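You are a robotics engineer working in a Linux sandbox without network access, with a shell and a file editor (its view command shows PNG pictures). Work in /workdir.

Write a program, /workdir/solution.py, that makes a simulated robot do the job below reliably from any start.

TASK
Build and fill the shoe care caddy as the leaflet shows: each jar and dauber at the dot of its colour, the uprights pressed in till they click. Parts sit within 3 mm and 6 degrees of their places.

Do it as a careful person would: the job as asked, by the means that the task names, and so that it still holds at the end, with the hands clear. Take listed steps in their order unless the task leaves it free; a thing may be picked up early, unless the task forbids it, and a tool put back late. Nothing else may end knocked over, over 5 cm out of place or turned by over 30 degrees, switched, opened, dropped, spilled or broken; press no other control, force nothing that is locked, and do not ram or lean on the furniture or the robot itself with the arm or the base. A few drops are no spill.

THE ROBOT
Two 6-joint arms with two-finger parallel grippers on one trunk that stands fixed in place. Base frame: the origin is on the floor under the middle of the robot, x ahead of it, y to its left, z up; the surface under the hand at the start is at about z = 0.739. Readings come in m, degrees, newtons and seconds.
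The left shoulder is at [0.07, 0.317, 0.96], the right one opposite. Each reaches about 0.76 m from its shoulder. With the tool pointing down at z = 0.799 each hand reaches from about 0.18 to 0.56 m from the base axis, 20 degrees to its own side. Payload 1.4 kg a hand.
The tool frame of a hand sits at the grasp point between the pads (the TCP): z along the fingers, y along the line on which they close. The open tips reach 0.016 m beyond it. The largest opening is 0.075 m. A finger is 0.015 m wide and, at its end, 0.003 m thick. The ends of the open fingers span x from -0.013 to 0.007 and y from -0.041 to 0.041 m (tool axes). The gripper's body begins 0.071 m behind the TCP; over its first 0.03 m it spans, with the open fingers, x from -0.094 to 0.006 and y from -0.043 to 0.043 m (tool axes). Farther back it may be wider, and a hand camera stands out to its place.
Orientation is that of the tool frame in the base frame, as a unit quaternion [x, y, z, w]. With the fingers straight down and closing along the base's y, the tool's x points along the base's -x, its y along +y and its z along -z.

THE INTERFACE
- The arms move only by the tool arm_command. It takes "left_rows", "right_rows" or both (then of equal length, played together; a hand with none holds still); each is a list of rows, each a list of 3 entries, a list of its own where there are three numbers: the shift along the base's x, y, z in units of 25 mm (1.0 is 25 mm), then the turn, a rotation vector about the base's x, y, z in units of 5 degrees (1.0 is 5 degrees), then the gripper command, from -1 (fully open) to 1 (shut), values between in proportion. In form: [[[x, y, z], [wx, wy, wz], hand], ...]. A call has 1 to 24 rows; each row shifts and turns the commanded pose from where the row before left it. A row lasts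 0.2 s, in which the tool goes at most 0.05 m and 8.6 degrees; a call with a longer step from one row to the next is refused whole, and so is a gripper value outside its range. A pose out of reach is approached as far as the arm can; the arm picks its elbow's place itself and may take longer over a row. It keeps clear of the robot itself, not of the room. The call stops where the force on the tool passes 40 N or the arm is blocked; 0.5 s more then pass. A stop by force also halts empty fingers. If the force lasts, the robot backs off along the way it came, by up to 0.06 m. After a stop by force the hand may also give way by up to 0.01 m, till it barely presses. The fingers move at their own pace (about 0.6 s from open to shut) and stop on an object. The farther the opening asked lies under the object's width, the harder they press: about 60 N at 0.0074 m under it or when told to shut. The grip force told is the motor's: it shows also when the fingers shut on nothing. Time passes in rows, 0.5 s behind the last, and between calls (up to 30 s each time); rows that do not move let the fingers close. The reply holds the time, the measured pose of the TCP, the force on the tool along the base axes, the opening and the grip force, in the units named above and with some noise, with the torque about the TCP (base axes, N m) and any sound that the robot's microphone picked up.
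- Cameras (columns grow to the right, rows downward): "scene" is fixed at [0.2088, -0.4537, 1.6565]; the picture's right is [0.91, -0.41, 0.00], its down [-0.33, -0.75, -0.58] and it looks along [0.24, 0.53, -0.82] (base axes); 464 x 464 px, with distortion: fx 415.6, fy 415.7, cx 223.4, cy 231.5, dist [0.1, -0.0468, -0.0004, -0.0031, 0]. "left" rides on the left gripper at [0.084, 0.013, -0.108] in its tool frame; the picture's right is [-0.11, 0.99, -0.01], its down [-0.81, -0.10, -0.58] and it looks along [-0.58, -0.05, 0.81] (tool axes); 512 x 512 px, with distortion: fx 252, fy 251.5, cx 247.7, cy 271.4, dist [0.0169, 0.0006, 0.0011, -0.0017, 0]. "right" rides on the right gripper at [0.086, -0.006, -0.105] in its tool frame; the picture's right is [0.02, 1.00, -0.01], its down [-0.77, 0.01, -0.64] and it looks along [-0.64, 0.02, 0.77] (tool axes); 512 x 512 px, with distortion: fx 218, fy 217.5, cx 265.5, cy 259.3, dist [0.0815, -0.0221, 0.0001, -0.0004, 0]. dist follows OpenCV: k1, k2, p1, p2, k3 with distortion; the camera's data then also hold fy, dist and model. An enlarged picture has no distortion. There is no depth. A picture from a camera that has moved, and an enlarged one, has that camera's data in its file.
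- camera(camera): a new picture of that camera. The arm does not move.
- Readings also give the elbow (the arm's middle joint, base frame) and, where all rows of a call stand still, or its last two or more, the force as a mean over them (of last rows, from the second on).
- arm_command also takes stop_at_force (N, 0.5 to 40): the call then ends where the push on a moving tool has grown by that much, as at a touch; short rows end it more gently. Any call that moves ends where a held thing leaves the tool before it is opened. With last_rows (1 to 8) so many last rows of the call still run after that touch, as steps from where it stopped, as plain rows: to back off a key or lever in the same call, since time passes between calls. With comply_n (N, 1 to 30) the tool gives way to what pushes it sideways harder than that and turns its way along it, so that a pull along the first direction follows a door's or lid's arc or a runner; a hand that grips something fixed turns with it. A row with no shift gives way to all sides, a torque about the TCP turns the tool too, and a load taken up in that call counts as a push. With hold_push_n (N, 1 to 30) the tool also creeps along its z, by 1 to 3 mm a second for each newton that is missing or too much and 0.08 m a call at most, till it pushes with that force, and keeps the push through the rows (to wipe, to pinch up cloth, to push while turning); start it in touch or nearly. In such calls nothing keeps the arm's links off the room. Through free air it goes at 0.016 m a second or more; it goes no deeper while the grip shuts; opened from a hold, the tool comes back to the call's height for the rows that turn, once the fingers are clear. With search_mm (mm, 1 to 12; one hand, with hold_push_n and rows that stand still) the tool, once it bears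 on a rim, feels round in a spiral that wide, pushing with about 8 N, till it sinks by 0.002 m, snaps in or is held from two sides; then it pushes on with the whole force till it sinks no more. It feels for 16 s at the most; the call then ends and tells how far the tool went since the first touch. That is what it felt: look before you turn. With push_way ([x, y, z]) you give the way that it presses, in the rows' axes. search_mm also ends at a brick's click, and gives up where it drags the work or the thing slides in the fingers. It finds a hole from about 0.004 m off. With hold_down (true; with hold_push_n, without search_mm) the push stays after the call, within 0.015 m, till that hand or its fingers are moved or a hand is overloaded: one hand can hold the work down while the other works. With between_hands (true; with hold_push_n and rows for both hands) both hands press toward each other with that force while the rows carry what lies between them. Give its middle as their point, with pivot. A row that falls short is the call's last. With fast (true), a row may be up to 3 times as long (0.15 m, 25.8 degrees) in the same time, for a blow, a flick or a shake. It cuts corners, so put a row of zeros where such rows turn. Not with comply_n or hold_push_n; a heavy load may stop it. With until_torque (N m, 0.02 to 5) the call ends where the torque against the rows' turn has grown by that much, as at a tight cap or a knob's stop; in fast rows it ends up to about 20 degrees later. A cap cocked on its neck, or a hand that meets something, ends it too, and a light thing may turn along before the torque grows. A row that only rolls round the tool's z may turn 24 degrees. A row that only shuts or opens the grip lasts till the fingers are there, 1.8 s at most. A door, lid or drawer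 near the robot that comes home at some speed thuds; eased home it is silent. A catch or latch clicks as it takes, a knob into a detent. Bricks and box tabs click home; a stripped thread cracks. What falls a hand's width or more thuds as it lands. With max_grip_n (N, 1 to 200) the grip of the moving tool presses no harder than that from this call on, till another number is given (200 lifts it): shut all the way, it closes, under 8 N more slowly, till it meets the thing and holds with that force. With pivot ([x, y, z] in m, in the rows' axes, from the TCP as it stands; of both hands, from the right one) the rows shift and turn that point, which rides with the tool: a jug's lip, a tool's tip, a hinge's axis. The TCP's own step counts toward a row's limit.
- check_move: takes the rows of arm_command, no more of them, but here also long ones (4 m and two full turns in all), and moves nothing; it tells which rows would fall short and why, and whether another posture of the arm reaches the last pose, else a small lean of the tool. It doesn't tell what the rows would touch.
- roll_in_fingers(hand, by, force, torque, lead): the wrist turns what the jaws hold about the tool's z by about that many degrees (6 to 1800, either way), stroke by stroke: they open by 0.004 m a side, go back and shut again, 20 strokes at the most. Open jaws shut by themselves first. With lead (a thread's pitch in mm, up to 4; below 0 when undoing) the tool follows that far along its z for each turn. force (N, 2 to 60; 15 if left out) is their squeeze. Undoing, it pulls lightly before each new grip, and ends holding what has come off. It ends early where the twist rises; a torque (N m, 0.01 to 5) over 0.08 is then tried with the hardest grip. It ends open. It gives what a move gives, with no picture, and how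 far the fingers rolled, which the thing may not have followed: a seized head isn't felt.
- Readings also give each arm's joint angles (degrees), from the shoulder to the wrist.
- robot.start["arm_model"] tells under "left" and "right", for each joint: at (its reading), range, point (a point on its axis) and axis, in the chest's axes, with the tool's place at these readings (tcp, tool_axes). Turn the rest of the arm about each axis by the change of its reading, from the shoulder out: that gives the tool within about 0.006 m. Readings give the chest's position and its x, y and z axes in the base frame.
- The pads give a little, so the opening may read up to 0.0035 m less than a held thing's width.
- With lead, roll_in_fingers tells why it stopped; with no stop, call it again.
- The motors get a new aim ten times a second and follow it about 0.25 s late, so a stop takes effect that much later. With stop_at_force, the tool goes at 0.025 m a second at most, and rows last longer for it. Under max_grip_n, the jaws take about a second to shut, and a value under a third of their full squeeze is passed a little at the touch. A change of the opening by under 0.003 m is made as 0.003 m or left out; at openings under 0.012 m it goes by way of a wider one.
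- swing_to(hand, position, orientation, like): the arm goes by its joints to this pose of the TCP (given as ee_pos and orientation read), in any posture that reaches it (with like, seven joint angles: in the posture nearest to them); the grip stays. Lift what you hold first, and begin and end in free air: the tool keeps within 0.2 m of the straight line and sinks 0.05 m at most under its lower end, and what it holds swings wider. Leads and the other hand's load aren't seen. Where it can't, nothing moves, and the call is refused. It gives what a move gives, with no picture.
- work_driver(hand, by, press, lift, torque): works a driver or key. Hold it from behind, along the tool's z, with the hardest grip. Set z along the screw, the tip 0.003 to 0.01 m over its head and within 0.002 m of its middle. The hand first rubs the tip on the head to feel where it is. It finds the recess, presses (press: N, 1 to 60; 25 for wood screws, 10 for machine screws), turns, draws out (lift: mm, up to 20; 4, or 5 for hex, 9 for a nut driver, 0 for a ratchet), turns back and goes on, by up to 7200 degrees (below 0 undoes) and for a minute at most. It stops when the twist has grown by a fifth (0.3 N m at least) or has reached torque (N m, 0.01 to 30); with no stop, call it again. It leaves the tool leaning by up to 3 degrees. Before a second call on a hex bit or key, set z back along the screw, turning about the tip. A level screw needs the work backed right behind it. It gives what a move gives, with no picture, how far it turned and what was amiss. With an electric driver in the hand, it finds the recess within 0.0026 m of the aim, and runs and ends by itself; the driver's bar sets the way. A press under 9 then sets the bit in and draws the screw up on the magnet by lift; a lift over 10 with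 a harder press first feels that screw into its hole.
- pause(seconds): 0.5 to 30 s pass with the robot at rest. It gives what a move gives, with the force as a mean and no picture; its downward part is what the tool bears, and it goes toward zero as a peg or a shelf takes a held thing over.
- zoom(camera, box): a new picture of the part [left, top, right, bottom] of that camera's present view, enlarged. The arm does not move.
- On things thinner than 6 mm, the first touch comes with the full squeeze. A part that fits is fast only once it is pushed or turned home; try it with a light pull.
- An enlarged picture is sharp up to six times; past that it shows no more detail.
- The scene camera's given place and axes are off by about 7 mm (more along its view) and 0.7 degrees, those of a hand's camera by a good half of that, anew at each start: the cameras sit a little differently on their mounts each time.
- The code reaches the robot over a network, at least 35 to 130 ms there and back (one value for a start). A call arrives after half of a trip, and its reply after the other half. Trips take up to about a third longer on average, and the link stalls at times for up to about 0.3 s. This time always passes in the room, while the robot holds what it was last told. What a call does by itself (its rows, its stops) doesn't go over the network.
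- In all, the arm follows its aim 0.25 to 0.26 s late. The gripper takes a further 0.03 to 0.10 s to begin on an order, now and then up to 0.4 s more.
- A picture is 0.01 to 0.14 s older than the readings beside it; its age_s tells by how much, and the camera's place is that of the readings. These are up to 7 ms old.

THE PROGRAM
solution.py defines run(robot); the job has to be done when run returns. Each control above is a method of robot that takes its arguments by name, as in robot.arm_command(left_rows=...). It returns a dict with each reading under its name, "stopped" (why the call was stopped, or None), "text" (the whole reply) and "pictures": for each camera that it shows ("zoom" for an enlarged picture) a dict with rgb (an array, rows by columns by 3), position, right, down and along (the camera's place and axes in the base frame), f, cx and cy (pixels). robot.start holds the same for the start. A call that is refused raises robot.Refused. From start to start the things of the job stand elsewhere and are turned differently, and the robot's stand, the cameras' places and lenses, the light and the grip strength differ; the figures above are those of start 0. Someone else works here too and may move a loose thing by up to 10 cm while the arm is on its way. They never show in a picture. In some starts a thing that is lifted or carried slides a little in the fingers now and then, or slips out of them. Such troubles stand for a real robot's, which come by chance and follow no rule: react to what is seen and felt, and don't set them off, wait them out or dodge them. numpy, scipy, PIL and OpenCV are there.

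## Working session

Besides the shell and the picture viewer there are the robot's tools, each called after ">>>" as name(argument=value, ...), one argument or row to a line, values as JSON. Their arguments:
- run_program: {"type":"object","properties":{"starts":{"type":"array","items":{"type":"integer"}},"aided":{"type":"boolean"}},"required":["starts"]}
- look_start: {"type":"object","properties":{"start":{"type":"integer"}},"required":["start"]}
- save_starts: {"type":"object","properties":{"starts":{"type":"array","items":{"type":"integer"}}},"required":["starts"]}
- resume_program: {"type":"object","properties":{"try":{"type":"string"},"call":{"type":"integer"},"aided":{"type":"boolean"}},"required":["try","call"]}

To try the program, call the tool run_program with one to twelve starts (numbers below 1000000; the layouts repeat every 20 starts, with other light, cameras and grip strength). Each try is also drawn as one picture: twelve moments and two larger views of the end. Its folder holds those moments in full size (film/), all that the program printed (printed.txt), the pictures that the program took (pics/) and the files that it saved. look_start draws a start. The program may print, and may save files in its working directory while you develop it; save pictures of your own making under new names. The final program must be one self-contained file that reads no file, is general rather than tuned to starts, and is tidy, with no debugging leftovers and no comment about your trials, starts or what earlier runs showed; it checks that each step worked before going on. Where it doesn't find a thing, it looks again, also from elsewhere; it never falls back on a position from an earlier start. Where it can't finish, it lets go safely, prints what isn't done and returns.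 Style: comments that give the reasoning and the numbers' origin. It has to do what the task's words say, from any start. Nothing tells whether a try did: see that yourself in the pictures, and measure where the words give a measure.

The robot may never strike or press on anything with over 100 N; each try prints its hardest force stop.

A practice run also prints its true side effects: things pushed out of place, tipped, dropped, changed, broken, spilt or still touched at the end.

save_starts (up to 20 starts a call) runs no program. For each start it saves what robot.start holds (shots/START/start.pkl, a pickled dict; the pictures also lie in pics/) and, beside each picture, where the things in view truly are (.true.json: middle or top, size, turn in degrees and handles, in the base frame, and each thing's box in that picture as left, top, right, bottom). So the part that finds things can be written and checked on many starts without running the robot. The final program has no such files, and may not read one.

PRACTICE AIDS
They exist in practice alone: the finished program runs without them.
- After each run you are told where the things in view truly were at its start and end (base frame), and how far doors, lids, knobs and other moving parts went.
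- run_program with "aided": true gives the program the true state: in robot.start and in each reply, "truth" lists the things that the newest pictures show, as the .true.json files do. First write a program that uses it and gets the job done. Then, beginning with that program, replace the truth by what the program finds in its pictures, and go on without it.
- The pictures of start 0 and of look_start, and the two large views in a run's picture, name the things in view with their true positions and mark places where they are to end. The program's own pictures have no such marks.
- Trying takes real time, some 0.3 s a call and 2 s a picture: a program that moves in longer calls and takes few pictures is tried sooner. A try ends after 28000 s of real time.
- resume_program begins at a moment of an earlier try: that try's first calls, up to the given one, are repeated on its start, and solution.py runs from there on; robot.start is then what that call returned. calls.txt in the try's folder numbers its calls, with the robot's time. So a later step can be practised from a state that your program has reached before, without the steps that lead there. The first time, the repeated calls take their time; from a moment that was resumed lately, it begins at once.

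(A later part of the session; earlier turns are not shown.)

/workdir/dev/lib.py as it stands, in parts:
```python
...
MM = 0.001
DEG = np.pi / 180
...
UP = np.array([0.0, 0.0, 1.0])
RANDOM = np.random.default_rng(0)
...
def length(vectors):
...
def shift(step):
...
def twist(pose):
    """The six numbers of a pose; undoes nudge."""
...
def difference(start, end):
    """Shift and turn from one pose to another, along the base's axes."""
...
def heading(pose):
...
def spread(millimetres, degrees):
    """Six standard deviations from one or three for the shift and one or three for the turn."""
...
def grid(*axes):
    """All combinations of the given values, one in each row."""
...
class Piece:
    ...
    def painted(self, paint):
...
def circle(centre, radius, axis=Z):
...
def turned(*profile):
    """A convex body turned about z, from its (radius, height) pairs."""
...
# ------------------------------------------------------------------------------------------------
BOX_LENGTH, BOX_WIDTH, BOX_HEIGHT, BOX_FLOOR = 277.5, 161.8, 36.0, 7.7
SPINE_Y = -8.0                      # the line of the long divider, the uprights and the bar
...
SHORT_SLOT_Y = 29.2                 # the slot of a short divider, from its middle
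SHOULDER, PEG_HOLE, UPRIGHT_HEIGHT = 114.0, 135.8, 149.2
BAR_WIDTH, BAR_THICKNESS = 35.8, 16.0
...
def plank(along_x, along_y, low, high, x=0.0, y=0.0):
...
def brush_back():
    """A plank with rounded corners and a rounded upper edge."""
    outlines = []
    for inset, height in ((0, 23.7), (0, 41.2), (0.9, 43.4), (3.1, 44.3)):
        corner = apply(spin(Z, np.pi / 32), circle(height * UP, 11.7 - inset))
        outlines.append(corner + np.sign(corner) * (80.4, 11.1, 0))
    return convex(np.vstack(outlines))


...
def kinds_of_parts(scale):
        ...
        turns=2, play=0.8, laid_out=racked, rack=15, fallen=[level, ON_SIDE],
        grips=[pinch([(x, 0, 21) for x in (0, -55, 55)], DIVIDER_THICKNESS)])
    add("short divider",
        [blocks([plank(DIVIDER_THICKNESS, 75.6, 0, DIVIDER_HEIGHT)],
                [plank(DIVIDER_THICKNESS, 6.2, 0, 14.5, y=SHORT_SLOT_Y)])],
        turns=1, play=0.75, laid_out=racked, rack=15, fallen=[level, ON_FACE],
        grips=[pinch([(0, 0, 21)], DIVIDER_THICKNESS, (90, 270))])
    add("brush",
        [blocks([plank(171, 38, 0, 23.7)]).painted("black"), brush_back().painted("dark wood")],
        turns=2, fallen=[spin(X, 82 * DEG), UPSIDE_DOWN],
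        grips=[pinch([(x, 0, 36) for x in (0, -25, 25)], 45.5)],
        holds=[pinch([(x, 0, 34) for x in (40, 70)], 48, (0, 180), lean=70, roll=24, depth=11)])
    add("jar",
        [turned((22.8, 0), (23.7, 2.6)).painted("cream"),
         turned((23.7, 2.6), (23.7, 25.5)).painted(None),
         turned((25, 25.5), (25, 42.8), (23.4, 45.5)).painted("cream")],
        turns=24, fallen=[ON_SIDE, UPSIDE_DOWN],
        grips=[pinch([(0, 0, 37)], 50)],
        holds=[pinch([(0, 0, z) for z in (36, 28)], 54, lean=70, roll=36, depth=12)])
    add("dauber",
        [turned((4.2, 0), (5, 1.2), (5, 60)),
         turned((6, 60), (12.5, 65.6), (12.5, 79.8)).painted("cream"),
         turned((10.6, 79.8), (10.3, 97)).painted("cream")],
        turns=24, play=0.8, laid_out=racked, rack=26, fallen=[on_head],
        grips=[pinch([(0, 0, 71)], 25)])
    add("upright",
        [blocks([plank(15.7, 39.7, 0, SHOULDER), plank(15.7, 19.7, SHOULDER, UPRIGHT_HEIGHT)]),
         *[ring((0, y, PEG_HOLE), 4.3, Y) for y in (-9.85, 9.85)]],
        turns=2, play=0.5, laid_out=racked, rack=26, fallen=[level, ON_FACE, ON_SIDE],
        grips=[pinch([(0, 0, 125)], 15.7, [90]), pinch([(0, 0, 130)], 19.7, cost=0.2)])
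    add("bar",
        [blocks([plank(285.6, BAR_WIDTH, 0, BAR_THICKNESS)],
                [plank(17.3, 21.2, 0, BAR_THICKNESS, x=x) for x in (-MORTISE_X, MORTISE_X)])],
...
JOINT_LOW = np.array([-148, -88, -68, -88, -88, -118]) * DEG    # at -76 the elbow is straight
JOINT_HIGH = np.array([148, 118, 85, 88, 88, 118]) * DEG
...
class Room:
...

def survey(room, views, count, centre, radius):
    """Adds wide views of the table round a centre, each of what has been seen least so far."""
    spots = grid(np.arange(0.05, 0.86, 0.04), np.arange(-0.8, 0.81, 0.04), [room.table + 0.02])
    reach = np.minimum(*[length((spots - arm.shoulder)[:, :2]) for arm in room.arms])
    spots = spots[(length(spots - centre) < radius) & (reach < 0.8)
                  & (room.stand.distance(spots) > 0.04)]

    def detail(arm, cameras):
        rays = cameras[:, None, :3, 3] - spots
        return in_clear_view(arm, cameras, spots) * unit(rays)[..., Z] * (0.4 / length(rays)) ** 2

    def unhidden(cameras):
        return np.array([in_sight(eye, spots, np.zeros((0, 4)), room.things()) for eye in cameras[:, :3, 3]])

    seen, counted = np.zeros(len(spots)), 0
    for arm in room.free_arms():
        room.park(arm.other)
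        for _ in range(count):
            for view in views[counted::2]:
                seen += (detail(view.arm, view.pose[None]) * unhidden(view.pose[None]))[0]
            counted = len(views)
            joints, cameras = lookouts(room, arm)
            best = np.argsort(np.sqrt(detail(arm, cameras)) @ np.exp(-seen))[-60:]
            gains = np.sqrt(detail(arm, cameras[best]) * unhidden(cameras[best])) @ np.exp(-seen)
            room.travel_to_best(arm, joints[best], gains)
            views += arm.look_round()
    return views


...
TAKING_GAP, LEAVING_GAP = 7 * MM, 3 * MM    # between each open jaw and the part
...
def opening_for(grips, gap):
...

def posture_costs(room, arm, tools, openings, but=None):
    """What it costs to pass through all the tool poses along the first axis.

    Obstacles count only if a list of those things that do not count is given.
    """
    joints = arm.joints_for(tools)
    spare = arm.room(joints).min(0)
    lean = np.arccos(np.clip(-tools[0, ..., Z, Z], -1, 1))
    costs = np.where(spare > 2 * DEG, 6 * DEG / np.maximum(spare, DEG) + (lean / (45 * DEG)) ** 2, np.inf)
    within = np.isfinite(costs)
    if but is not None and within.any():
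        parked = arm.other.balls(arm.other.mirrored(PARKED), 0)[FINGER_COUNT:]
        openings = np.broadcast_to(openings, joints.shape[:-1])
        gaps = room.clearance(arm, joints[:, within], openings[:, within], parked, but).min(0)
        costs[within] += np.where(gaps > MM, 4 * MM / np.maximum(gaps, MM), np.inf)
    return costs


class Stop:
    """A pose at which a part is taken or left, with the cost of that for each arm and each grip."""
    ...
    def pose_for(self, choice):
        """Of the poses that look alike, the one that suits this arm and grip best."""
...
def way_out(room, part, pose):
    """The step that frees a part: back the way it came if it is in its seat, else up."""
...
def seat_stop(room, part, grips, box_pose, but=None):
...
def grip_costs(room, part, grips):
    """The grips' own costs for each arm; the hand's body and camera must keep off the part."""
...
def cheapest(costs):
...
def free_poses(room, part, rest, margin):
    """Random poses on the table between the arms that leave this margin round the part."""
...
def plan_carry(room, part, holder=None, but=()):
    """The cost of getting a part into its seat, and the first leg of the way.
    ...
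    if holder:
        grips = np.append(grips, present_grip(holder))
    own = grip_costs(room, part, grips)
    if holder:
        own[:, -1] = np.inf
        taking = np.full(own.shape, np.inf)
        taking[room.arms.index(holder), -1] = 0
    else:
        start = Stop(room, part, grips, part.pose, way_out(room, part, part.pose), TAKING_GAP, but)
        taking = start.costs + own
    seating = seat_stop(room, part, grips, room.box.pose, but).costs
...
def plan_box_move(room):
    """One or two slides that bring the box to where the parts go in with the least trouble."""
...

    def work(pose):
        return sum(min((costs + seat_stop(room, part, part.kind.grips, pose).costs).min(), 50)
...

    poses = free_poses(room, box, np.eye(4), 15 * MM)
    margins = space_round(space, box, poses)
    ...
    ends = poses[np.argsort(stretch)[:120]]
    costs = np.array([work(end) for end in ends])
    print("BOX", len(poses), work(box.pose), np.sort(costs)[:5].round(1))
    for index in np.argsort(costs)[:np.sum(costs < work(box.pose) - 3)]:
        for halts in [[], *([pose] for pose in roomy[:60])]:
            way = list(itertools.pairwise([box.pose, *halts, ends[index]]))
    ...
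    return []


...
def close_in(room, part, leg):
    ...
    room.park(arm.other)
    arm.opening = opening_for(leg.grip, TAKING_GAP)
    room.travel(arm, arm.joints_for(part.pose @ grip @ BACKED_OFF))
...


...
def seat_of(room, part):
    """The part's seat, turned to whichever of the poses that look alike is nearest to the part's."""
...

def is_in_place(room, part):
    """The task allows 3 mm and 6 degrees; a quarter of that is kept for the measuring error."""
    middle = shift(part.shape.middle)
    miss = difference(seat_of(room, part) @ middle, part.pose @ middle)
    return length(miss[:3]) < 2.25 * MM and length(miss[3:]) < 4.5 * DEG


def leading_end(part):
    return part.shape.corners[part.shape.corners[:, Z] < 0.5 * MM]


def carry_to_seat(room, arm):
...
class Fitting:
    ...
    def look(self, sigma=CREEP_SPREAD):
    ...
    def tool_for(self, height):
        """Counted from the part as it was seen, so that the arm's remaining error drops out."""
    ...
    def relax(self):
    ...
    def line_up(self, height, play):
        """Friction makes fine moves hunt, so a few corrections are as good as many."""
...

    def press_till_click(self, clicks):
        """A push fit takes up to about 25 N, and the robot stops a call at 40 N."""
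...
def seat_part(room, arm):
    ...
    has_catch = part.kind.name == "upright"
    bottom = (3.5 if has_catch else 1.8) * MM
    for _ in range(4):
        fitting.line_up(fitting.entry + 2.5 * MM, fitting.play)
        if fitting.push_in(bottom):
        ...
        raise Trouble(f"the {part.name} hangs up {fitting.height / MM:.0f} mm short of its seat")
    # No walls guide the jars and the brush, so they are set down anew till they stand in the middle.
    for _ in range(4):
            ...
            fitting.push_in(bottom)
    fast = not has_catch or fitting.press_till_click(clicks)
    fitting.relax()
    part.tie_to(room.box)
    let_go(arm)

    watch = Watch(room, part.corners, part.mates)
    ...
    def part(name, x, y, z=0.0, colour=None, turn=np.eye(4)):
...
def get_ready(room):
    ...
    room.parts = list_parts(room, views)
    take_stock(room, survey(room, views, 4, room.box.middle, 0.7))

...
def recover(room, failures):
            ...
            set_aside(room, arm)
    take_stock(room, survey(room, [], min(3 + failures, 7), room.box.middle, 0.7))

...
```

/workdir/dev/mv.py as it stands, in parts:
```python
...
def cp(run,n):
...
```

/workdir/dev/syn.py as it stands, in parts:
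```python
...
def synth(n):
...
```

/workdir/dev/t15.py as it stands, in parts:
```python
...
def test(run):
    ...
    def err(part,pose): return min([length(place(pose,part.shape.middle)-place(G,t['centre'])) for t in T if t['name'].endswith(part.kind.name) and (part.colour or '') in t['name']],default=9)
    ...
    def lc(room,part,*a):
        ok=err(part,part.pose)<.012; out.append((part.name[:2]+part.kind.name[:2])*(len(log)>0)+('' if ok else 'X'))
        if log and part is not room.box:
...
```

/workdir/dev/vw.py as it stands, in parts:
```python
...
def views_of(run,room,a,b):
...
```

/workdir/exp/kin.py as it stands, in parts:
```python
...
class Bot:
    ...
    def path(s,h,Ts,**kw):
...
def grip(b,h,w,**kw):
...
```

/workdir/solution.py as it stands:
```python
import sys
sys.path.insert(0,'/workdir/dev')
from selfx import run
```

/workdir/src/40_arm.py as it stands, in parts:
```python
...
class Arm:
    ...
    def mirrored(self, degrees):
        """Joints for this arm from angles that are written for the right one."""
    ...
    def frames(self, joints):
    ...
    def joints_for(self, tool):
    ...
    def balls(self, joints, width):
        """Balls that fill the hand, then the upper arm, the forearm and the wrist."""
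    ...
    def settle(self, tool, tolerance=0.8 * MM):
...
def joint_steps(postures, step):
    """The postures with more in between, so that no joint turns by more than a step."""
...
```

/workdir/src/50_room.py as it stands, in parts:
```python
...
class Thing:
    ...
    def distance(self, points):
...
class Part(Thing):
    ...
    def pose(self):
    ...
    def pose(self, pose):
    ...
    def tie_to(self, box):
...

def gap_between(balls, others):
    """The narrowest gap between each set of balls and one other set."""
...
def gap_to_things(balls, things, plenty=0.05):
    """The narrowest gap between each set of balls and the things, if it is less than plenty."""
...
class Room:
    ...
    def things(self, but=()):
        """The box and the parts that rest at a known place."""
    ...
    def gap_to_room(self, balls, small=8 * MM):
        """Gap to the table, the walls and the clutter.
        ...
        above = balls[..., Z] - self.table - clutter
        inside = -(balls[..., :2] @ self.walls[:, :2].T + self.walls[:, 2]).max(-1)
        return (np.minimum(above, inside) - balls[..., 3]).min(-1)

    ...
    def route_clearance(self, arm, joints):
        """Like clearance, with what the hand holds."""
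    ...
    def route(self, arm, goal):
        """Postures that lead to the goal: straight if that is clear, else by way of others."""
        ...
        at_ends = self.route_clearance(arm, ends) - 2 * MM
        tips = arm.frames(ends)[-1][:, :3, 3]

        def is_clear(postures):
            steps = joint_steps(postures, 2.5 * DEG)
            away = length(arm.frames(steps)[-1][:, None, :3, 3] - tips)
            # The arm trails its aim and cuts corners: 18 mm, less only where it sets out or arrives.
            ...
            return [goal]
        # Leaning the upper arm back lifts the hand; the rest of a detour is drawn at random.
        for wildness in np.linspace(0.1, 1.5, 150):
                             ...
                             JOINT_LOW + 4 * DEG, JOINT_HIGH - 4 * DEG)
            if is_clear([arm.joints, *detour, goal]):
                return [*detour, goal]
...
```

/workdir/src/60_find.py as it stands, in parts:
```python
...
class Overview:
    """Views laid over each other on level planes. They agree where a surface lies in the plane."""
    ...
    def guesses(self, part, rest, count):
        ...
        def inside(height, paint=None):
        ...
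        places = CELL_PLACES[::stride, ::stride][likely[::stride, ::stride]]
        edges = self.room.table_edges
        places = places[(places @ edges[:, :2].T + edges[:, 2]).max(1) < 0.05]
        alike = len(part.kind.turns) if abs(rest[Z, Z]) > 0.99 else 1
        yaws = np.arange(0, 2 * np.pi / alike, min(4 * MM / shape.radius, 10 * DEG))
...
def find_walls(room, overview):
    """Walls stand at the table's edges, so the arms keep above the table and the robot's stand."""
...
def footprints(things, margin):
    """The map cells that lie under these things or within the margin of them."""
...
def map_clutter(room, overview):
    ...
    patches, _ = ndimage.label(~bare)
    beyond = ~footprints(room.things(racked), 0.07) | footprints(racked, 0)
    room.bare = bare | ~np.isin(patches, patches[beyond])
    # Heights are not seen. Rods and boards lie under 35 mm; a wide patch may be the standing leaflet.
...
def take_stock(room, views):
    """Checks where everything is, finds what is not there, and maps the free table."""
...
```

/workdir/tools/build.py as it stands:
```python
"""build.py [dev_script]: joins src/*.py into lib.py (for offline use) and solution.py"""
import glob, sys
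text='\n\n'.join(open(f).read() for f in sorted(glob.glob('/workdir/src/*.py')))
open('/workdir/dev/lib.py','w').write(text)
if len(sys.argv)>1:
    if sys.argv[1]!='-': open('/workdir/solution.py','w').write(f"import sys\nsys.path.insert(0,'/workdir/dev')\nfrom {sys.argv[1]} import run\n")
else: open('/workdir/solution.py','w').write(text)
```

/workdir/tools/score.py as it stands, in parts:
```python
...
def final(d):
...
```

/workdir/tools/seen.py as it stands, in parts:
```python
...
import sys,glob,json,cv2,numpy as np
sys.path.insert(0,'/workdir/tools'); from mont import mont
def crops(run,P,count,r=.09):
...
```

```bash
cd /workdir && python - <<'E'
import sys; sys.path.insert(0,'tools')
from score import *
T=final('/workdir/runs/021_start2'); b=[t for t in T if t['name']=='caddy box'][-1]; s=b['size'][0]/.2775; a=np.radians(b['yaw']); print(b)
seen=set()
for t in T[::-1]:
    p=(np.array(t['centre'])-b['centre'])@np.array([[np.cos(a),-np.sin(a),0],[np.sin(a),np.cos(a),0],[0,0,1]])*1000/s
    k=(t['name'],round(p[0]/10))
    if k in seen or np.hypot(*p[:2])>150: continue
    seen.add(k); print(t['name'],p[:2].round(1),((np.array(t['foot_top_z'])-b['foot_top_z'][0])*1000/s).round(1))
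E
grep SEATED runs/021_start2/log.txt | sed 's/  */ /g' | cut -c7-60; cat dev/dims.py | head -50
```

```text
{'name': 'caddy box', 'centre': [0.314, 0.032, 0.749], 'size': [0.285, 0.166, 0.037], 'yaw': 53.0, 'tilt': 0, 'foot_top_z': [0.731, 0.767]}
upright [120.6  -7.9] [  7.8 157.7]
upright [-120.7   -8.1] [  7.8 157.7]
peg [120.6 -12.8] [131.4 153.8]
peg [-121.1  -15.7] [133.4 152.9]
red cream dauber [66.4 67.1] [  7.8 105.2]
red cream jar [ 66.5 -41.3] [ 7.8 52.6]
brown cream dauber [-0.2 68.2] [  7.8 105.2]
brown cream jar [  1.1 -41.9] [ 7.8 52.6]
black cream dauber [-67.7  67.2] [  7.8 105.2]
black cream jar [-66.1 -40.1] [ 7.8 52.6]
handle bar [-0.4 -7.6] [122.7 138.3]
shine brush [ 0.1 25.7] [ 7.8 52.6]
short divider [ 33.6 -38.1] [ 7.8 35.1]
short divider [-33.8 -37.7] [ 7.8 35.1]
long divider [ 0.2 -8.4] [ 7.8 35.1]
caddy box [0. 0.] [ 0.  35.1]
 0.88 [ 0.5 0.2 0.3 -0. -0. -0. ] True
 0.89 [-0.1 -0.3 0.1 0.2 0.1 -0. ] True
 0.93 [0.1 0.9 0.1 0. 0.3 0.2] True
 0.81 [ 1.3 0.9 1.9 1. -0.1 0.1] True
 0.81 [-0.7 -0.3 1.6 1.1 -0.1 -0.3] True
 0.87 [-0.8 -1.3 -0.1 -0.6 -0.1 -0. ] True
 0.89 [ 0.7 1. 0.1 0.2 0.2 -0. ] True
 0.84 [ 0.3 -0.4 0. 0.3 -0. 0. ] True
 0.8 [ 0.3 0.4 2.1 0.6 -0.1 0. ] True
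 0.81 [-0. 0.3 0.6 0.2 0.4 -0. ] True
 0.77 [ 0.1 0.5 1.2 -0. 0.3 0. ] True
 0.9 [-1. -1.9 1.3 -0.7 0.4 0.3] True
 0.92 [-0.1 -0.4 1.9 -0.2 0.2 0.2] True
 0.95 [-0.5 -0.7 1.1 0. -0. 0.2] True
 0.97 [ 0.8 0.6 0.9 0.4 -2. 0. ] True
 0.97 [ 0.9 -0.4 -1.4 -0.2 -2.7 -0. ] True
from u import *
from scipy.spatial import cKDTree
def rrect(L,W,r,z): 
    c=circle((0,0,0),r); c=apply(spin(Z,np.pi/32),c); return c+np.sign(c)*(L/2-r,W/2-r,0)+(0,0,z)
M={
'long divider':(dict(L=205.6,T=4.8,H=28,sw=6,sz=14,sx=33.7),lambda g:[blocks([(-g.L/2,g.L/2,-g.T/2,g.T/2,0,g.H)],[(s*g.sx-g.sw/2,s*g.sx+g.sw/2,-g.T/2,g.T/2,g.sz,g.H) for s in(-1,1)])],4.7,15),
'short divider':(dict(L=75.6,T=4.8,H=28),lambda g:[blocks([(-g.T/2,g.T/2,-g.L/2,g.L/2,0,g.H)])],4.7,15),
'upright':(dict(T=16,W=40,S=113,t0=15.9,w0=20,t1=14.5,w1=19,H=150,hz=136,hr=5),lambda g:[blocks([(-g.T/2,g.T/2,-g.W/2,g.W/2,0,g.S)]),convex(np.vstack([grid((-g.t0/2,g.t0/2),(-g.w0/2,g.w0/2),[g.S]),grid((-g.t1/2,g.t1/2),(-g.w1/2,g.w1/2),[g.H])]))]+[ring((0,s*9.9,g.hz),g.hr,Y) for s in(-1,1)],4.7,26),
'bar':(dict(L=286,W=36,T=16,x=121,a=17,b=21),lambda g:[blocks([(-g.L/2,g.L/2,-g.W/2,g.W/2,0,g.T)],[(s*g.x-g.a/2,s*g.x+g.a/2,-g.b/2,g.b/2,0,g.T) for s in(-1,1)])],0,1),
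'jar':(dict(r=24,r0=23,R=25,R2=22.5,c=3,z=26,H=45,l0=3),lambda g:[turned((g.r0,0),(g.r,g.l0)),turned((g.r,g.l0),(g.r,g.z)),turned((g.R,g.z),(g.R,g.H-g.c),(g.R2,g.H))],0,1),
'dauber':(dict(r=4.7,R=12.5,z1=65,z2=80,b=10.5,b2=10.5,H=97),lambda g:[turned((g.r,0),(g.r,60)),turned((6,60),(g.R,g.z1),(g.R,g.z2)),turned((g.b,g.z2),(g.b2,g.H))],4.7,26),
'peg':(dict(r=4.25,rt=2.5,t=5,R=8,h=41,c=1.5,L=57),lambda g:[turned((g.rt,0),(g.r,g.t),(g.r,g.h)),turned((g.R,g.h),(g.R,g.L-g.c),(g.R-g.c,g.L))],None,6),
'brush':(dict(L=184,W=46,r=10,z=24,H=45,c=5,l=170,w=38),lambda g:[blocks([(-g.l/2,g.l/2,-g.w/2,g.w/2,0,g.z)]),convex(np.vstack([rrect(g.L-2*i,g.W-2*i,g.r-i,z) for i,z in((0,g.z),(0,g.H-g.c),(.3*g.c,g.H-.3*g.c),(g.c,g.H))]))],0,1)}
if __name__=='__main__':
  data=[]
  for d in RUNS[2:]:
    room,views,T=load(d); data.append((room,gauge(room,T))); del views; room.records=None
  ims=[]
  for n in sys.argv[1:] or M:
    p,f,z0,fl=M[n]; keys=list(p); x=np.array(list(p.values()),float); x0=x.copy(); mk=lambda x,s=1:Shape(s,*f(type('g',(),dict(zip(keys,x)))))
    for it in range(4):
        meas=[];Q=[];S=[];zs=[]
        for room,G in data:
            sh=mk(x,room.scale); s=room.scale
            for c in {tuple(t['centre']) for t,_ in room.close if t['name'].endswith(n)}:
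                TV=[(t,v) for t,v in room.close if tuple(t['centre'])==c]; t=TV[0][0]
                if len(TV)<3: continue
                P=G@shift(c)@spin(Z,t['yaw']*DEG)
                if z0 is None: P[2,3]=room.table+12.5*MM*s; P=P@spin(X,90*DEG)@shift(-sh.middle)
                else: P[2,3]=room.table+z0*MM*s
                for tol in(3*MM,1*MM):
                    L=Link(P,spread((4,4,.05 if z0 is not None else 1),(.4,.4,2)),shift(P[:3,3])); ss=[Sight(v,sh,Link(v.pose,spread(.6,.1)),[L],floor=room.table+fl*MM*s) for _,v in TV]; fit(ss,tol,.4*MM); P=L.pose
                Q.append(match(ss)); S+=ss; zs.append((place(P,sh.middle)[2]-room.table)/s/MM)
                for si in ss:
                    if len(si.points)<20: continue
                    si.search(.5*MM); F=si.frames()[0]; uv=si.view.pixels(apply(F,si.points)); off=si.targets[:,0]-(uv*si.normals).sum(1); ok=si.weights[:,0]>.5
                    F[:3,3]/=s; meas.append((si.view,F,(uv+off[:,None]*si.normals)[ok],si.normals[ok],si.per_metre))
        meas=sorted(meas,key=lambda m:-len(m[2]))[:40]
        def res(x):
            sh=mk(x); R=[]
            for v,F,uv,nn,pm in meas:
                i=sh.edges_seen_from(inverse(F)[:3,3]); u=v.pixels(apply(F,sh.points[i])); t=unit(v.pixels(apply(F,sh.points[i]+.1*sh.steps[i]))-u)
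                ang=lambda t:np.c_[t[:,0]**2-t[:,1]**2,2*t[:,0]*t[:,1]]*6
                j=cKDTree(np.c_[u,ang(t)]).query(np.c_[uv,-ang(nn)])[1]; m=t[j][:,::-1]*(1,-1); R.append(((uv-u[j])*m).sum(1)*np.sign((m*nn).sum(1))/pm/MM)
            return np.concatenate(R)
        for k in range(2):
            r=res(x); J=np.clip(np.stack([(res(x+e*.1)-r)/.1 for e in np.eye(len(x))],1),-1.2,1.2); w=1/(1+(r/.5)**2)**2
            x=x-np.linalg.solve(J.T@(J*w[:,None])+np.eye(len(x)),J.T@(w*r))
    print(n,len(Q),'q',np.percentile(Q,[10,50,90]),'mad %.2f z %.1f'%(np.median(abs(r)),np.median(zs)),{k:round(float(v),2) for k,v in zip(keys,x)},flush=True)
    ims+=show(sorted(S,key=lambda s:-len(s.points))[1:2])
```

```bash
cd /workdir && tools/P 021_start3 1.4 1 w596
```

```text
(no output)
```

View /workdir/tmp/a.png

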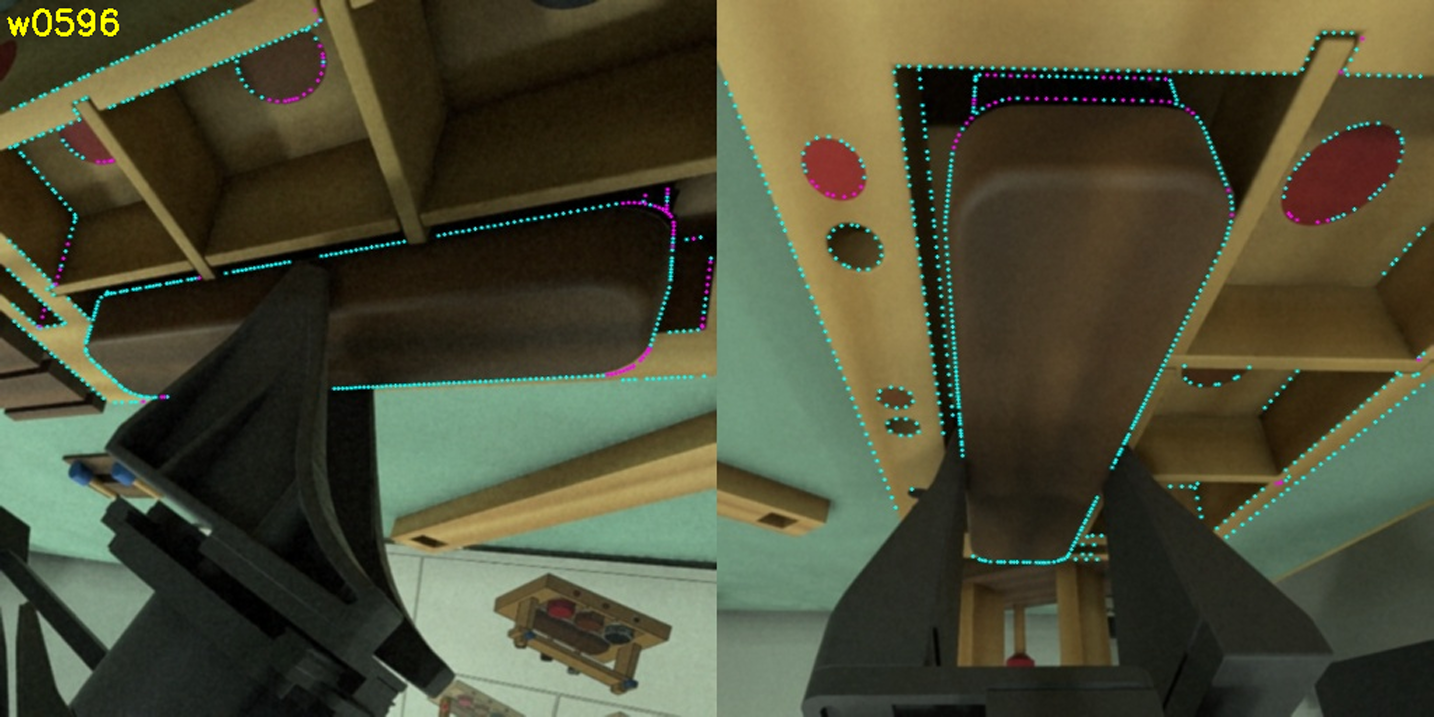

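```bash
cd /workdir && python - <<'E'
import sys; sys.path.insert(0,'/workdir/tools'); from ed import *
sub('25','277.5, 161.8, 36.0, 7.7','277.5, 161.8, 36.0, 7.8')
sub('25','114.0, 135.8, 149.2','114.7, 136.2, 149.9')
sub('25','((0, 23.7), (0, 41.2), (0.9, 43.4), (3.1, 44.3))','((0, 24.9), (0, 42.2), (0.9, 44.4), (3.1, 45.3))')
sub('25','circle(height * UP, 11.7 - inset)','circle(height * UP, 11.2 - inset)')
sub('25','(80.4, 11.1, 0)','(80.8, 11.7, 0)')
sub('25','plank(171, 38, 0, 23.7)','plank(171, 38, 0, 24.9)')
sub('25','''(5, 60)),
         turned((6, 60), (12.5, 65.6), (12.5, 79.8)).painted("cream"),
         turned((10.6, 79.8), (10.3, 97))''','''(5, 60.8)),
         turned((6, 60.8), (12.5, 66.4), (12.5, 80.6)).painted("cream"),
         turned((10.6, 80.6), (10.3, 97.8))''')
sub('25','pinch([(0, 0, 71)], 25)','pinch([(0, 0, 72)], 25)')
sub('65','''def posture_costs(''','''def taking_gap(part):
    """In the box there is no more room than the hand had when it let go."""
    return LEAVING_GAP if part.box else TAKING_GAP


def posture_costs(''')
sub('65','way_out(room, part, part.pose), TAKING_GAP, but)','way_out(room, part, part.pose), taking_gap(part), but)')
sub('70','arm.opening = opening_for(leg.grip, TAKING_GAP)','arm.opening = opening_for(leg.grip, taking_gap(part))')
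cut('75','def is_in_place','def leading_end','''def is_in_place(room, part):
    """The task allows 3 mm and 6 degrees; a quarter of that is kept for the measuring error.

    Height is what the cameras measure worst, and a part that was felt to bear has no error in it.
    """
    middle = shift(part.shape.middle)
    miss = difference(seat_of(room, part) @ middle, part.pose @ middle)
    return length(miss[:3] * (1, 1, 0.6)) < 2.25 * MM and length(miss[3:]) < 4.5 * DEG


''')
sub('75','''    def press_till_click(''','''    def centre(self):
        """No walls guide a jar or the brush, so it is corrected while it barely clears the floor."""
        floor = self.height
        self.look()
        for allowed in np.linspace(1, 2, 10) * MM:
            if self.aside < allowed and self.height < floor + 2.5 * MM:
                break
            self.arm.settle(self.tool_for(floor + 0.6 * MM), 0.5 * MM)
            self.look()

    def press_till_click(''')
cut('75','''    bottom = (3.5 if has_catch''','''    for _ in range(4):
        fitting.line_up(fitting.entry''','''    bottom = {"upright": 3.5, "peg": 1.8}.get(part.kind.name, 2.5) * MM
''')
cut('75','''    # No walls guide the jars and the brush, so''','''    part.tie_to(room.box)''','''    fast = not has_catch or fitting.press_till_click(clicks)
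    fitting.relax()
    if part.kind.name in ("jar", "brush"):
        fitting.centre()
''')
E
python tools/build.py - && cd dev && cat > t17.py <<'E'
from vw import *
def fresh(run,n):
    room=cp(run,n); K=kinds_of_parts(room.scale)
    for p in [room.box]+room.parts: p.kind=K[p.kind.name]; p.shape=p.kind.shape
    return room
if __name__=='__main__':
  for run,n in (('021_start3',665),('021_start3',706),('021_start2',640)):
    room=fresh(run,n); p=room.parts[3]; c,leg=plan_carry(room,p); print(c,leg.arm.name,p.box is not None,leg.end is not None)
E
python t17.py
```

```text
inf left True False
inf left True False
inf left True False
```

```bash
cd /workdir/dev && cat > t18.py <<'E'
from t17 import *
for run,n in (('021_start3',665),('021_start2',640)):
    room=fresh(run,n); p=room.parts[3]; g=p.kind.grips; print((twist(inverse(seat_of(room,p))@p.pose)/spread(1,1)).round(1),room.box.pose[:3,3],heading(room.box.pose)/DEG)
    for but in (None,[p]):
        print(Stop(room,p,g,p.pose,LIFT,LEAVING_GAP,but).costs.min(1),seat_stop(room,p,g,room.box.pose,but).costs.min(1))
    S=Stop(room,p,g,p.pose,LIFT,LEAVING_GAP); c=cheapest(S.costs); a=room.arms[c[0]]; B=a.balls(a.joints_for(S.pose_for(c)@g['pose'][c[1]]),opening_for(g[c[1]],LEAVING_GAP))
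    print(room.gap_to_room(B),[(t.name,round(gap_to_things(B,[t])*1000,1)) for t in room.things([p])][:4])
    print(grip_costs(room,p,g)[0][:17])
E
python t18.py
```

```text
[ 4.5 -2.1  1.7  0.6  0.2  0.4] [ 0.41 -0.03  0.74] -97.00998027046944
[0.31 0.24] [0.3  0.22]
[inf inf] [3.35 3.31]
0.03496262508082476 [('box', np.float64(0.3)), ('long divider', np.float64(4.4)), ('short divider', np.float64(27.4)), ('short divider', np.float64(4.9))]
[ 0.  0.  0.  0.  0.  0.  0.  0.  0.  0.  0.  0.  0.  0. inf inf inf]
[ 0.3  0.6  1.8  0.8 -0.1  0.2] [0.31 0.04 0.73] 53.27743798237402
[0.14 0.17] [0.14 0.17]
[2.04 2.13] [inf inf]
0.038119265734651686 [('box', np.float64(2.2)), ('long divider', np.float64(2.0)), ('short divider', np.float64(31.8)), ('short divider', np.float64(1.6))]
[ 0.  0.  0.  0.  0.  0.  0.  0.  0.  0.  0.  0.  0. inf inf inf inf]
```

```bash
cd /workdir && python - <<'E'
import sys; sys.path.insert(0,'/workdir/tools'); from ed import *
sub('25','pinch([(x, 0, 36) for x in (0, -25, 25)], 45.5)','pinch([(x, 0, 39.5) for x in (0, -20, 20)], 45.8)')
sub('25','pinch([(0, 0, 37)], 50)','pinch([(0, 0, 38.5)], 50)')
E
python tools/build.py - && cd dev && python t17.py && python t18.py | grep -v '^\[ 0\.  ' && cd .. && tools/L 021_start2 1102 1156 | cut -c1-90 && N=900 tools/L 021_start1
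```

```text
3.50566644327858 right True False
3.838074592952596 right True False
2.1570389693547893 left True False
[ 4.5 -2.1  1.7  0.6  0.2  0.4] [ 0.41 -0.03  0.74] -97.00998027046944
[0.33 0.24] [0.32 0.23]
[1.49 1.29] [2.41 2.02]
0.03830306890479701 [('box', np.float64(3.7)), ('long divider', np.float64(4.3)), ('short divider', np.float64(29.3)), ('short divider', np.float64(9.8))]
[ 0.3  0.6  1.8  0.8 -0.1  0.2] [0.31 0.04 0.73] 53.27743798237402
[0.15 0.17] [0.14 0.17]
[0.86 0.92] [1.3  1.36]
0.04170991379884009 [('box', np.float64(5.7)), ('long divider', np.float64(5.6)), ('short divider', np.float64(28.2)), ('short divider', np.float64(5.2))]
CHECKPOINT 1102 brown jar cpu 193
PLAN 9.2 left True
Trouble: there is no clear way for the left arm.
CHECKPOINT 1130 brown jar cpu 213
PLAN 9.2 left True
LAST LOOK 0.94 [-0.6 1.7 -1. 0.1 -0.1 0. ]
GRASP 51.2 55.3
CLOSE brown jar 0.96 [ 1. -3. -0.]
CHECKPOINT 1156 brown jar cpu 224
PLAN 2.2 left False
LAST LOOK 0.95 [ 0.7 -0.1 1.1 0.3 0.1 -0. ]
GRASP 49.9 51.2
021_start1 ...............{BOX 680 16.897952871143268 [6.2 6.3 6.3 6.3 6.3]} .|219di R0.9 (SEATED 0.94 [-0.6 1.8 0.4 2.6 0.1 -0.] True) |324di L1.3 |383di R1.0 |430br R3.5 (SEATED 0.84 [-1.2 0.5 1.5 1.3 0.2 0.2] True) |660ja L3.8 {box is not where it was.} |739ja L2.1 {box is not where it was.} |803ja L2.0 {black jar hangs up 54 mm short of its seat.} {!! 967 row 4 (left hand): the arm was blocked (forearm on the ro} {left arm was stopped: row 4 (left hand): the arm was blocked (fo} ...|1030ja L1.9 |1085ja L2.9 |1223ja L1.9 (LAST LOOK 0.2 [ 0.-2.9 -0.1 -0.1 -0.-0.]) {red jar is not where it was.} {!! 1264 row 5 (left hand): the arm was blocked; the commanded po} {left arm was stopped: row 5 (left hand): the arm was blocked; th} (reja12) (blda11) (brda26) (reda19) (up35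) (up13) ......|1358ja L2.2 |1460da L2.4 {box is not where it was.} |1514da L1.2 {box is not where it was.} |1564da L1.2 {box is not
lo0.9 br2.4 sh1.0 up2.0 sh0.6 ja1.6 da0.7 ja0.5 da0.7 ja2.4 da0.7
```

```bash
cd /workdir/dev && cat > t18.py <<'E'
from t17 import *
room=fresh('021_start2',1102); p=room.parts[5]; c,leg=plan_carry(room,p); a=leg.arm; print(p.name,c,a.name,a.joints/DEG,a.other.joints/DEG)
a.other.joints=a.other.mirrored(PARKED); a.opening=opening_for(leg.grip,TAKING_GAP); goal=a.joints_for(leg.start@leg.grip['pose']@BACKED_OFF); print(goal/DEG,room.route_clearance(a,np.array([a.joints,goal])))
print((room.route_clearance(a,joint_steps([a.joints,goal],5*DEG))*1000).round())
for i in range(6):
    t=time.time()
    try: print(len(room.route(a,goal)),round(time.time()-t,2),end='; ')
    except NoWay: print('no',end='; ')
E
python t18.py
```

```text
brown jar 6.769891310795428 left [-60.8  40.1  -5.1  53.9  -0.1  79.2] [ 16.4  43.8  -9.8  64.2  44.  -57.6]
[  7.25  65.12 -24.76  -9.   -19.7    9.61] [0.02 0.02]
[ 23.  16.  16.  16.  20.  32.  23.   5.  -5.   1.  -7.  -5. -14.  -7.  19.]
4 0.16; 4 0.18; 4 0.36; 4 0.18; 4 0.1; 4 0.08; 
```

```bash
cd /workdir && python - <<'E'
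import sys; sys.path.insert(0,'/workdir/tools'); from ed import *
sub('50','''        tips = arm.frames(ends)[-1][:, :3, 3]
''','''        tools = arm.frames(ends)[-1]
''')
sub('50','''[:, None, :3, 3] - tips)''','''[:, None, :3, 3] - tools[:, :3, 3])''')
cut('50','''        # Leaning the upper arm back lifts the hand''','''            if is_clear([arm.joints, *detour''','''        # A detour rises from both ends, draws in by leaning the upper arm back, and strays at random.
        for wildness in np.linspace(0.1, 1.5, 200):
            rise, draw_in = RANDOM.uniform(0, min(1, 3 * wildness), (2, 3, 1))
            turns = (draw_in * (0, -25, 8, 10, 0, 0)
                     + RANDOM.normal(size=(3, 6)) * wildness * np.array([[4], [15], [4]]))
            detour = np.linspace(*arm.joints_for(shift(0.14 * rise[:2] * UP) @ tools), 3) + turns * DEG
            detour = np.clip(detour, JOINT_LOW + 4 * DEG, JOINT_HIGH - 4 * DEG)
''')
cut('55','def survey(room','    def detail(arm','''def survey(room, views, count):
    """Adds wide views of the table round the box, each of what has been seen least so far."""
    spots = grid(np.arange(0.05, 0.86, 0.04), np.arange(-0.8, 0.81, 0.04), [room.table + 0.02])
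    reach = np.minimum(*[length((spots - arm.shoulder)[:, :2]) for arm in room.arms])
    spots = spots[(length(spots - room.box.middle) < 0.7) & (reach < 0.8)
                  & (beyond(room.table_edges, spots) < 0.12) & (room.stand.distance(spots) > 0.04)]

''')
sub('50','''def gap_between(''','''def beyond(edges, points):
    """How far each point is outside a convex outline on the table; negative inside."""
    return (points[..., :2] @ edges[:, :2].T + edges[:, 2]).max(-1)


def gap_between(''')
sub('50','''        inside = -(balls[..., :2] @ self.walls[:, :2].T + self.walls[:, 2]).max(-1)
        return (np.minimum(above, inside) - balls[..., 3]).min(-1)''','''        return (np.minimum(above, -beyond(self.walls, balls)) - balls[..., 3]).min(-1)''')
sub('60','''        edges = self.room.table_edges
        places = places[(places @ edges[:, :2].T + edges[:, 2]).max(1) < 0.05]
''','''        places = places[beyond(self.room.table_edges, places) < 0.05]
''')
sub('60','''    beyond = ~footprints(room.things(racked), 0.07) | footprints(racked, 0)
    room.bare = bare | ~np.isin(patches, patches[beyond])''','''    away = ~footprints(room.things(racked), 0.07) | footprints(racked, 0)
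    room.bare = bare | ~np.isin(patches, patches[away])''')
open('/workdir/src/60_find.py','a').write('''

def look_everywhere(room, views, count):
    """Surveys the table and takes stock; from more places if a part is still missing."""
    for _ in range(2):
        take_stock(room, survey(room, views, count))
        if all(part.pose is not None for part in room.parts):
            break
''')
sub('80','''    take_stock(room, survey(room, views, 4, room.box.middle, 0.7))''','''    find_walls(room, Overview(room, views))
    look_everywhere(room, views, 4)''')
sub('80','''    take_stock(room, survey(room, [], min(3 + failures, 7), room.box.middle, 0.7))''','''    look_everywhere(room, [], min(3 + failures, 6))''')
cut('65','''    def work(pose):''','''    poses = free_poses(room, box''','''    def work(pose, but=None):
        return sum(min((costs + seat_stop(room, part, part.kind.grips, pose, but).costs).min(), 50)
                   for part, costs in takings.items())

''')
cut('65','''    costs = np.array([work(end) for end in ends])''','''        for halts in''','''    # All are sifted by reach alone; the best ones then count the stand and the clutter too.
    ends, kit = sorted(ends, key=work)[:60], room.things()
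    costs, present_cost = np.array([work(end, kit) for end in ends]), work(box.pose, kit)
    print("BOX", len(poses), round(present_cost, 1), np.sort(costs)[:2].round(1))
    for index in np.argsort(costs)[:np.sum(costs < present_cost - 3)]:
''')
sub('dev/t15.py',"ok=err(part,part.pose)<.012;","ok=err(part,part.pose)<.012; log[:]=[max(log[i:i+6]) for i in range(len(log)-6*len(C),len(log),6)] if part.name=='upright' else log;")
E
python tools/build.py drv && cd dev && python t18.py | tail -1 && python t15.py 021_start4 | cut -c1-90 && cat > t19.py <<'E'
from syn import *
for n in (0,2):
    room=synth(n); t=time.time(); print(len(plan_box_move(room)),round(time.time()-t))
E
python t19.py
```

```text
4 0.08; 4 0.1; 4 0.16; 4 0.09; 4 0.09; 4 0.06; 021_start4 upup45+85/28+17 upup47+83/28+17 baba58+90/54+62 brbr53+85/43+40 blja76+85/26+48
BOX 997 10.9 [9.1 9.2]
0 45
BOX 391 16.6 [8.5 8.6]
1 54
```

```bash
cd /workdir && sed -i 's/sorted(ends, key=work)\[:60\]/sorted(ends, key=work)[:40]/' src/65_plan.py && python tools/build.py drv
cat dev/cfg.txt
```

```text
dict()
```

>>> run_program(
  starts=[4,5,6,7],
  aided=true,
)

```text
start 4: the program ran to its end; ended at 2143 s after 1507 calls; force stops 0; side effects: none; picture: runs/024_start4/film.png
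truly, at the start (base frame, m): caddy box middle [0.462, -0.029, 0.754], turned 89.0 degrees; long divider middle [0.469, -0.313, 0.755], turned -90.0 degrees; short divider middle [0.384, -0.313, 0.755], turned -180.0 degrees; short divider middle [0.426, -0.313, 0.755], turned 179.0 degrees; shine brush middle [0.525, -0.475, 0.759], turned 171.0 degrees; handle bar middle [0.699, 0.125, 0.744], turned 88.0 degrees; black cream jar middle [0.413, 0.395, 0.759], turned 107.0 degrees; black cream dauber middle [0.486, 0.175, 0.793], turned -103.0 degrees; brown cream jar middle [0.628, 0.36, 0.759], turned 34.0 degrees; brown cream dauber middle [0.493, 0.292, 0.793], turned 17.0 degrees; red cream jar middle [0.724, 0.326, 0.759], turned -93.0 degrees; red cream dauber middle [0.49, 0.233, 0.793], turned -170.0 degrees; peg middle [0.641, -0.196, 0.747], turned -91.0 degrees; peg middle [0.64, -0.246, 0.747], turned -91.0 degrees; upright middle [0.562, 0.277, 0.82], turned 86.0 degrees; upright middle [0.556, 0.181, 0.82], turned 86.0 degrees
truly, at the end (base frame, m): caddy box middle [0.401, -0.028, 0.754], turned 25.0 degrees; long divider middle [0.404, -0.036, 0.758], turned 25.0 degrees; short divider middle [0.385, -0.079, 0.758], turned 25.0 degrees; short divider middle [0.45, -0.05, 0.758], turned 25.0 degrees; shine brush middle [0.39, -0.004, 0.768], turned -155.0 degrees; handle bar middle [0.699, 0.125, 0.744], turned 88.0 degrees; black cream jar middle [0.353, -0.098, 0.768], turned -4.0 degrees; black cream dauber middle [0.305, 0.008, 0.796], turned -124.0 degrees; brown cream jar middle [0.418, -0.068, 0.768], turned 14.0 degrees; brown cream dauber middle [0.371, 0.039, 0.796], turned -33.0 degrees; red cream jar middle [0.484, -0.037,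 0.768], turned -116.0 degrees; red cream dauber middle [0.436, 0.068, 0.796], turned -117.0 degrees; peg middle [0.641, -0.196, 0.747], turned -91.0 degrees; peg middle [0.64, -0.246, 0.747], turned -91.0 degrees; upright middle [0.522, 0.018, 0.824], turned 25.0 degrees; upright middle [0.287, -0.09, 0.824], turned 25.0 degrees

start 5: the program ran to its end; ended at 1542 s after 1225 calls; force stops 0; side effects: none; picture: runs/024_start5/film.png
truly, at the start (base frame, m): caddy box middle [0.354, 0.017, 0.755], turned 103.0 degrees; long divider middle [0.508, -0.224, 0.756], turned -100.0 degrees; short divider middle [0.432, -0.212, 0.756], turned 170.0 degrees; short divider middle [0.47, -0.218, 0.756], turned 170.0 degrees; shine brush middle [0.603, -0.363, 0.76], turned 25.0 degrees; handle bar middle [0.613, -0.035, 0.746], turned -106.0 degrees; black cream jar middle [0.576, 0.35, 0.76], turned -151.0 degrees; black cream dauber middle [0.457, 0.274, 0.79], turned -90.0 degrees; brown cream jar middle [0.44, 0.462, 0.76], turned 17.0 degrees; brown cream dauber middle [0.444, 0.325, 0.79], turned -109.0 degrees; red cream jar middle [0.248, 0.389, 0.76], turned 67.0 degrees; red cream dauber middle [0.431, 0.376, 0.79], turned -40.0 degrees; peg middle [0.698, -0.161, 0.75], turned -103.0 degrees; peg middle [0.687, -0.21, 0.75], turned -103.0 degrees; upright middle [0.494, 0.382, 0.814], turned 104.0 degrees; upright middle [0.515, 0.298, 0.814], turned 104.0 degrees
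truly, at the end (base frame, m): caddy box middle [0.353, -0.005, 0.755], turned 31.0 degrees; long divider middle [0.357, -0.012, 0.759], turned -149.0 degrees; short divider middle [0.344, -0.052, 0.759], turned 31.0 degrees; short divider middle [0.399, -0.019, 0.759], turned 31.0 degrees; shine brush middle [0.34, 0.016, 0.767], turned 32.0 degrees; handle bar middle [0.357, -0.011, 0.863], turned -149.0 degrees; black cream jar middle [0.318, -0.071, 0.767], turned 105.0 degrees; black cream dauber middle [0.264, 0.017, 0.793], turned -90.0 degrees; brown cream jar middle [0.372, -0.039, 0.767], turned -71.0 degrees; brown cream dauber middle [0.32, 0.051, 0.793], turned 27.0 degrees; red cream jar middle [0.428, -0.005, 0.767], turned 7.0 degrees; red cream dauber middle [0.375, 0.084, 0.793], turned -99.0 degrees; peg middle [0.26, -0.076, 0.875], turned 32.0 degrees; peg middle [0.458, 0.044, 0.875], turned 26.0 degrees; upright middle [0.258, -0.071, 0.818], turned 31.0 degrees; upright middle [0.456, 0.048, 0.818], turned 32.0 degrees

start 6: the program ran to its end; ended at 1525 s after 1340 calls; force stops 0; side effects: none; picture: runs/024_start6/film.png
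truly, at the start (base frame, m): caddy box middle [0.396, -0.03, 0.754], turned 5.0 degrees; long divider middle [0.449, -0.309, 0.755], turned -89.0 degrees; short divider middle [0.364, -0.311, 0.755], turned -179.0 degrees; short divider middle [0.406, -0.31, 0.755], turned -179.0 degrees; shine brush middle [0.291, -0.418, 0.759], turned -175.0 degrees; handle bar middle [0.655, 0.125, 0.743], turned -107.0 degrees; black cream jar middle [0.551, 0.402, 0.759], turned -56.0 degrees; black cream dauber middle [0.44, 0.217, 0.792], turned -101.0 degrees; brown cream jar middle [0.42, 0.404, 0.759], turned 45.0 degrees; brown cream dauber middle [0.477, 0.33, 0.792], turned 144.0 degrees; red cream jar middle [0.664, 0.343, 0.759], turned -175.0 degrees; red cream dauber middle [0.458, 0.274, 0.792], turned 125.0 degrees; peg middle [0.528, -0.249, 0.747], turned -87.0 degrees; peg middle [0.53, -0.295, 0.747], turned -87.0 degrees; upright middle [0.539, 0.298, 0.82], turned 72.0 degrees; upright middle [0.509, 0.206, 0.82], turned 72.0 degrees
truly, at the end (base frame, m): caddy box middle [0.395, -0.03, 0.754], turned 5.0 degrees; long divider middle [0.396, -0.039, 0.758], turned 5.0 degrees; short divider middle [0.362, -0.073, 0.758], turned 4.0 degrees; short divider middle [0.434, -0.067, 0.758], turned 4.0 degrees; shine brush middle [0.393, -0.002, 0.767], turned -174.0 degrees; handle bar middle [0.396, -0.039, 0.875], turned -175.0 degrees; black cream jar middle [0.327, -0.078, 0.767], turned -140.0 degrees; black cream dauber middle [0.317, 0.037, 0.796], turned 68.0 degrees; brown cream jar middle [0.4, -0.074, 0.767], turned -86.0 degrees; brown cream dauber middle [0.39, 0.043, 0.796], turned 88.0 degrees; red cream jar middle [0.471, -0.068, 0.767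], turned 160.0 degrees; red cream dauber middle [0.462, 0.048, 0.796], turned 10.0 degrees; peg middle [0.267, -0.056, 0.889], turned 4.0 degrees; peg middle [0.526, -0.034, 0.889], turned 5.0 degrees; upright middle [0.267, -0.049, 0.824], turned 5.0 degrees; upright middle [0.526, -0.028, 0.824], turned 5.0 degrees

start 7: the program ran to its end; ended at 2402 s after 1646 calls; force stops 0; side effects: none; picture: runs/024_start7/film.png
truly, at the start (base frame, m): caddy box middle [0.403, -0.056, 0.757], turned -7.0 degrees; long divider middle [0.407, -0.361, 0.759], turned -107.0 degrees; short divider middle [0.329, -0.337, 0.759], turned 163.0 degrees; short divider middle [0.368, -0.349, 0.759], turned 163.0 degrees; shine brush middle [0.529, -0.457, 0.762], turned 156.0 degrees; handle bar middle [0.611, -0.111, 0.747], turned -111.0 degrees; black cream jar middle [0.437, 0.28, 0.762], turned 165.0 degrees; black cream dauber middle [0.463, 0.159, 0.794], turned -153.0 degrees; brown cream jar middle [0.665, 0.134, 0.762], turned 85.0 degrees; brown cream dauber middle [0.456, 0.103, 0.794], turned -146.0 degrees; red cream jar middle [0.622, 0.262, 0.762], turned 153.0 degrees; red cream dauber middle [0.47, 0.214, 0.794], turned 78.0 degrees; peg middle [0.651, -0.323, 0.751], turned -119.0 degrees; peg middle [0.625, -0.371, 0.751], turned -117.0 degrees; upright middle [0.535, 0.196, 0.82], turned 83.0 degrees; upright middle [0.523, 0.105, 0.82], turned 86.0 degrees
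truly, at the end (base frame, m): caddy box middle [0.343, -0.003, 0.757], turned -6.0 degrees; long divider middle [0.342, -0.011, 0.762], turned 174.0 degrees; short divider middle [0.305, -0.038, 0.762], turned -6.0 degrees; short divider middle [0.374, -0.044, 0.762], turned -6.0 degrees; shine brush middle [0.345, 0.022, 0.77], turned 173.0 degrees; handle bar middle [0.342, -0.011, 0.873], turned 174.0 degrees; black cream jar middle [0.271, -0.037, 0.77], turned 40.0 degrees; black cream dauber middle [0.281, 0.073, 0.797], turned -144.0 degrees; brown cream jar middle [0.338, -0.044, 0.77], turned 79.0 degrees; brown cream dauber middle [0.35, 0.066, 0.797], turned 29.0 degrees; red cream jar middle [0.407, -0.052, 0.77], turned 117.0 degrees; red cream dauber middle [0.418, 0.059, 0.797], turned 58.0 degrees; peg middle [0.651, -0.323, 0.751], turned -119.0 degrees; peg middle [0.625, -0.371, 0.751], turned -117.0 degrees; upright middle [0.465, -0.023, 0.824], turned -6.0 degrees; upright middle [0.22, 0.001, 0.824], turned -5.0 degrees
```

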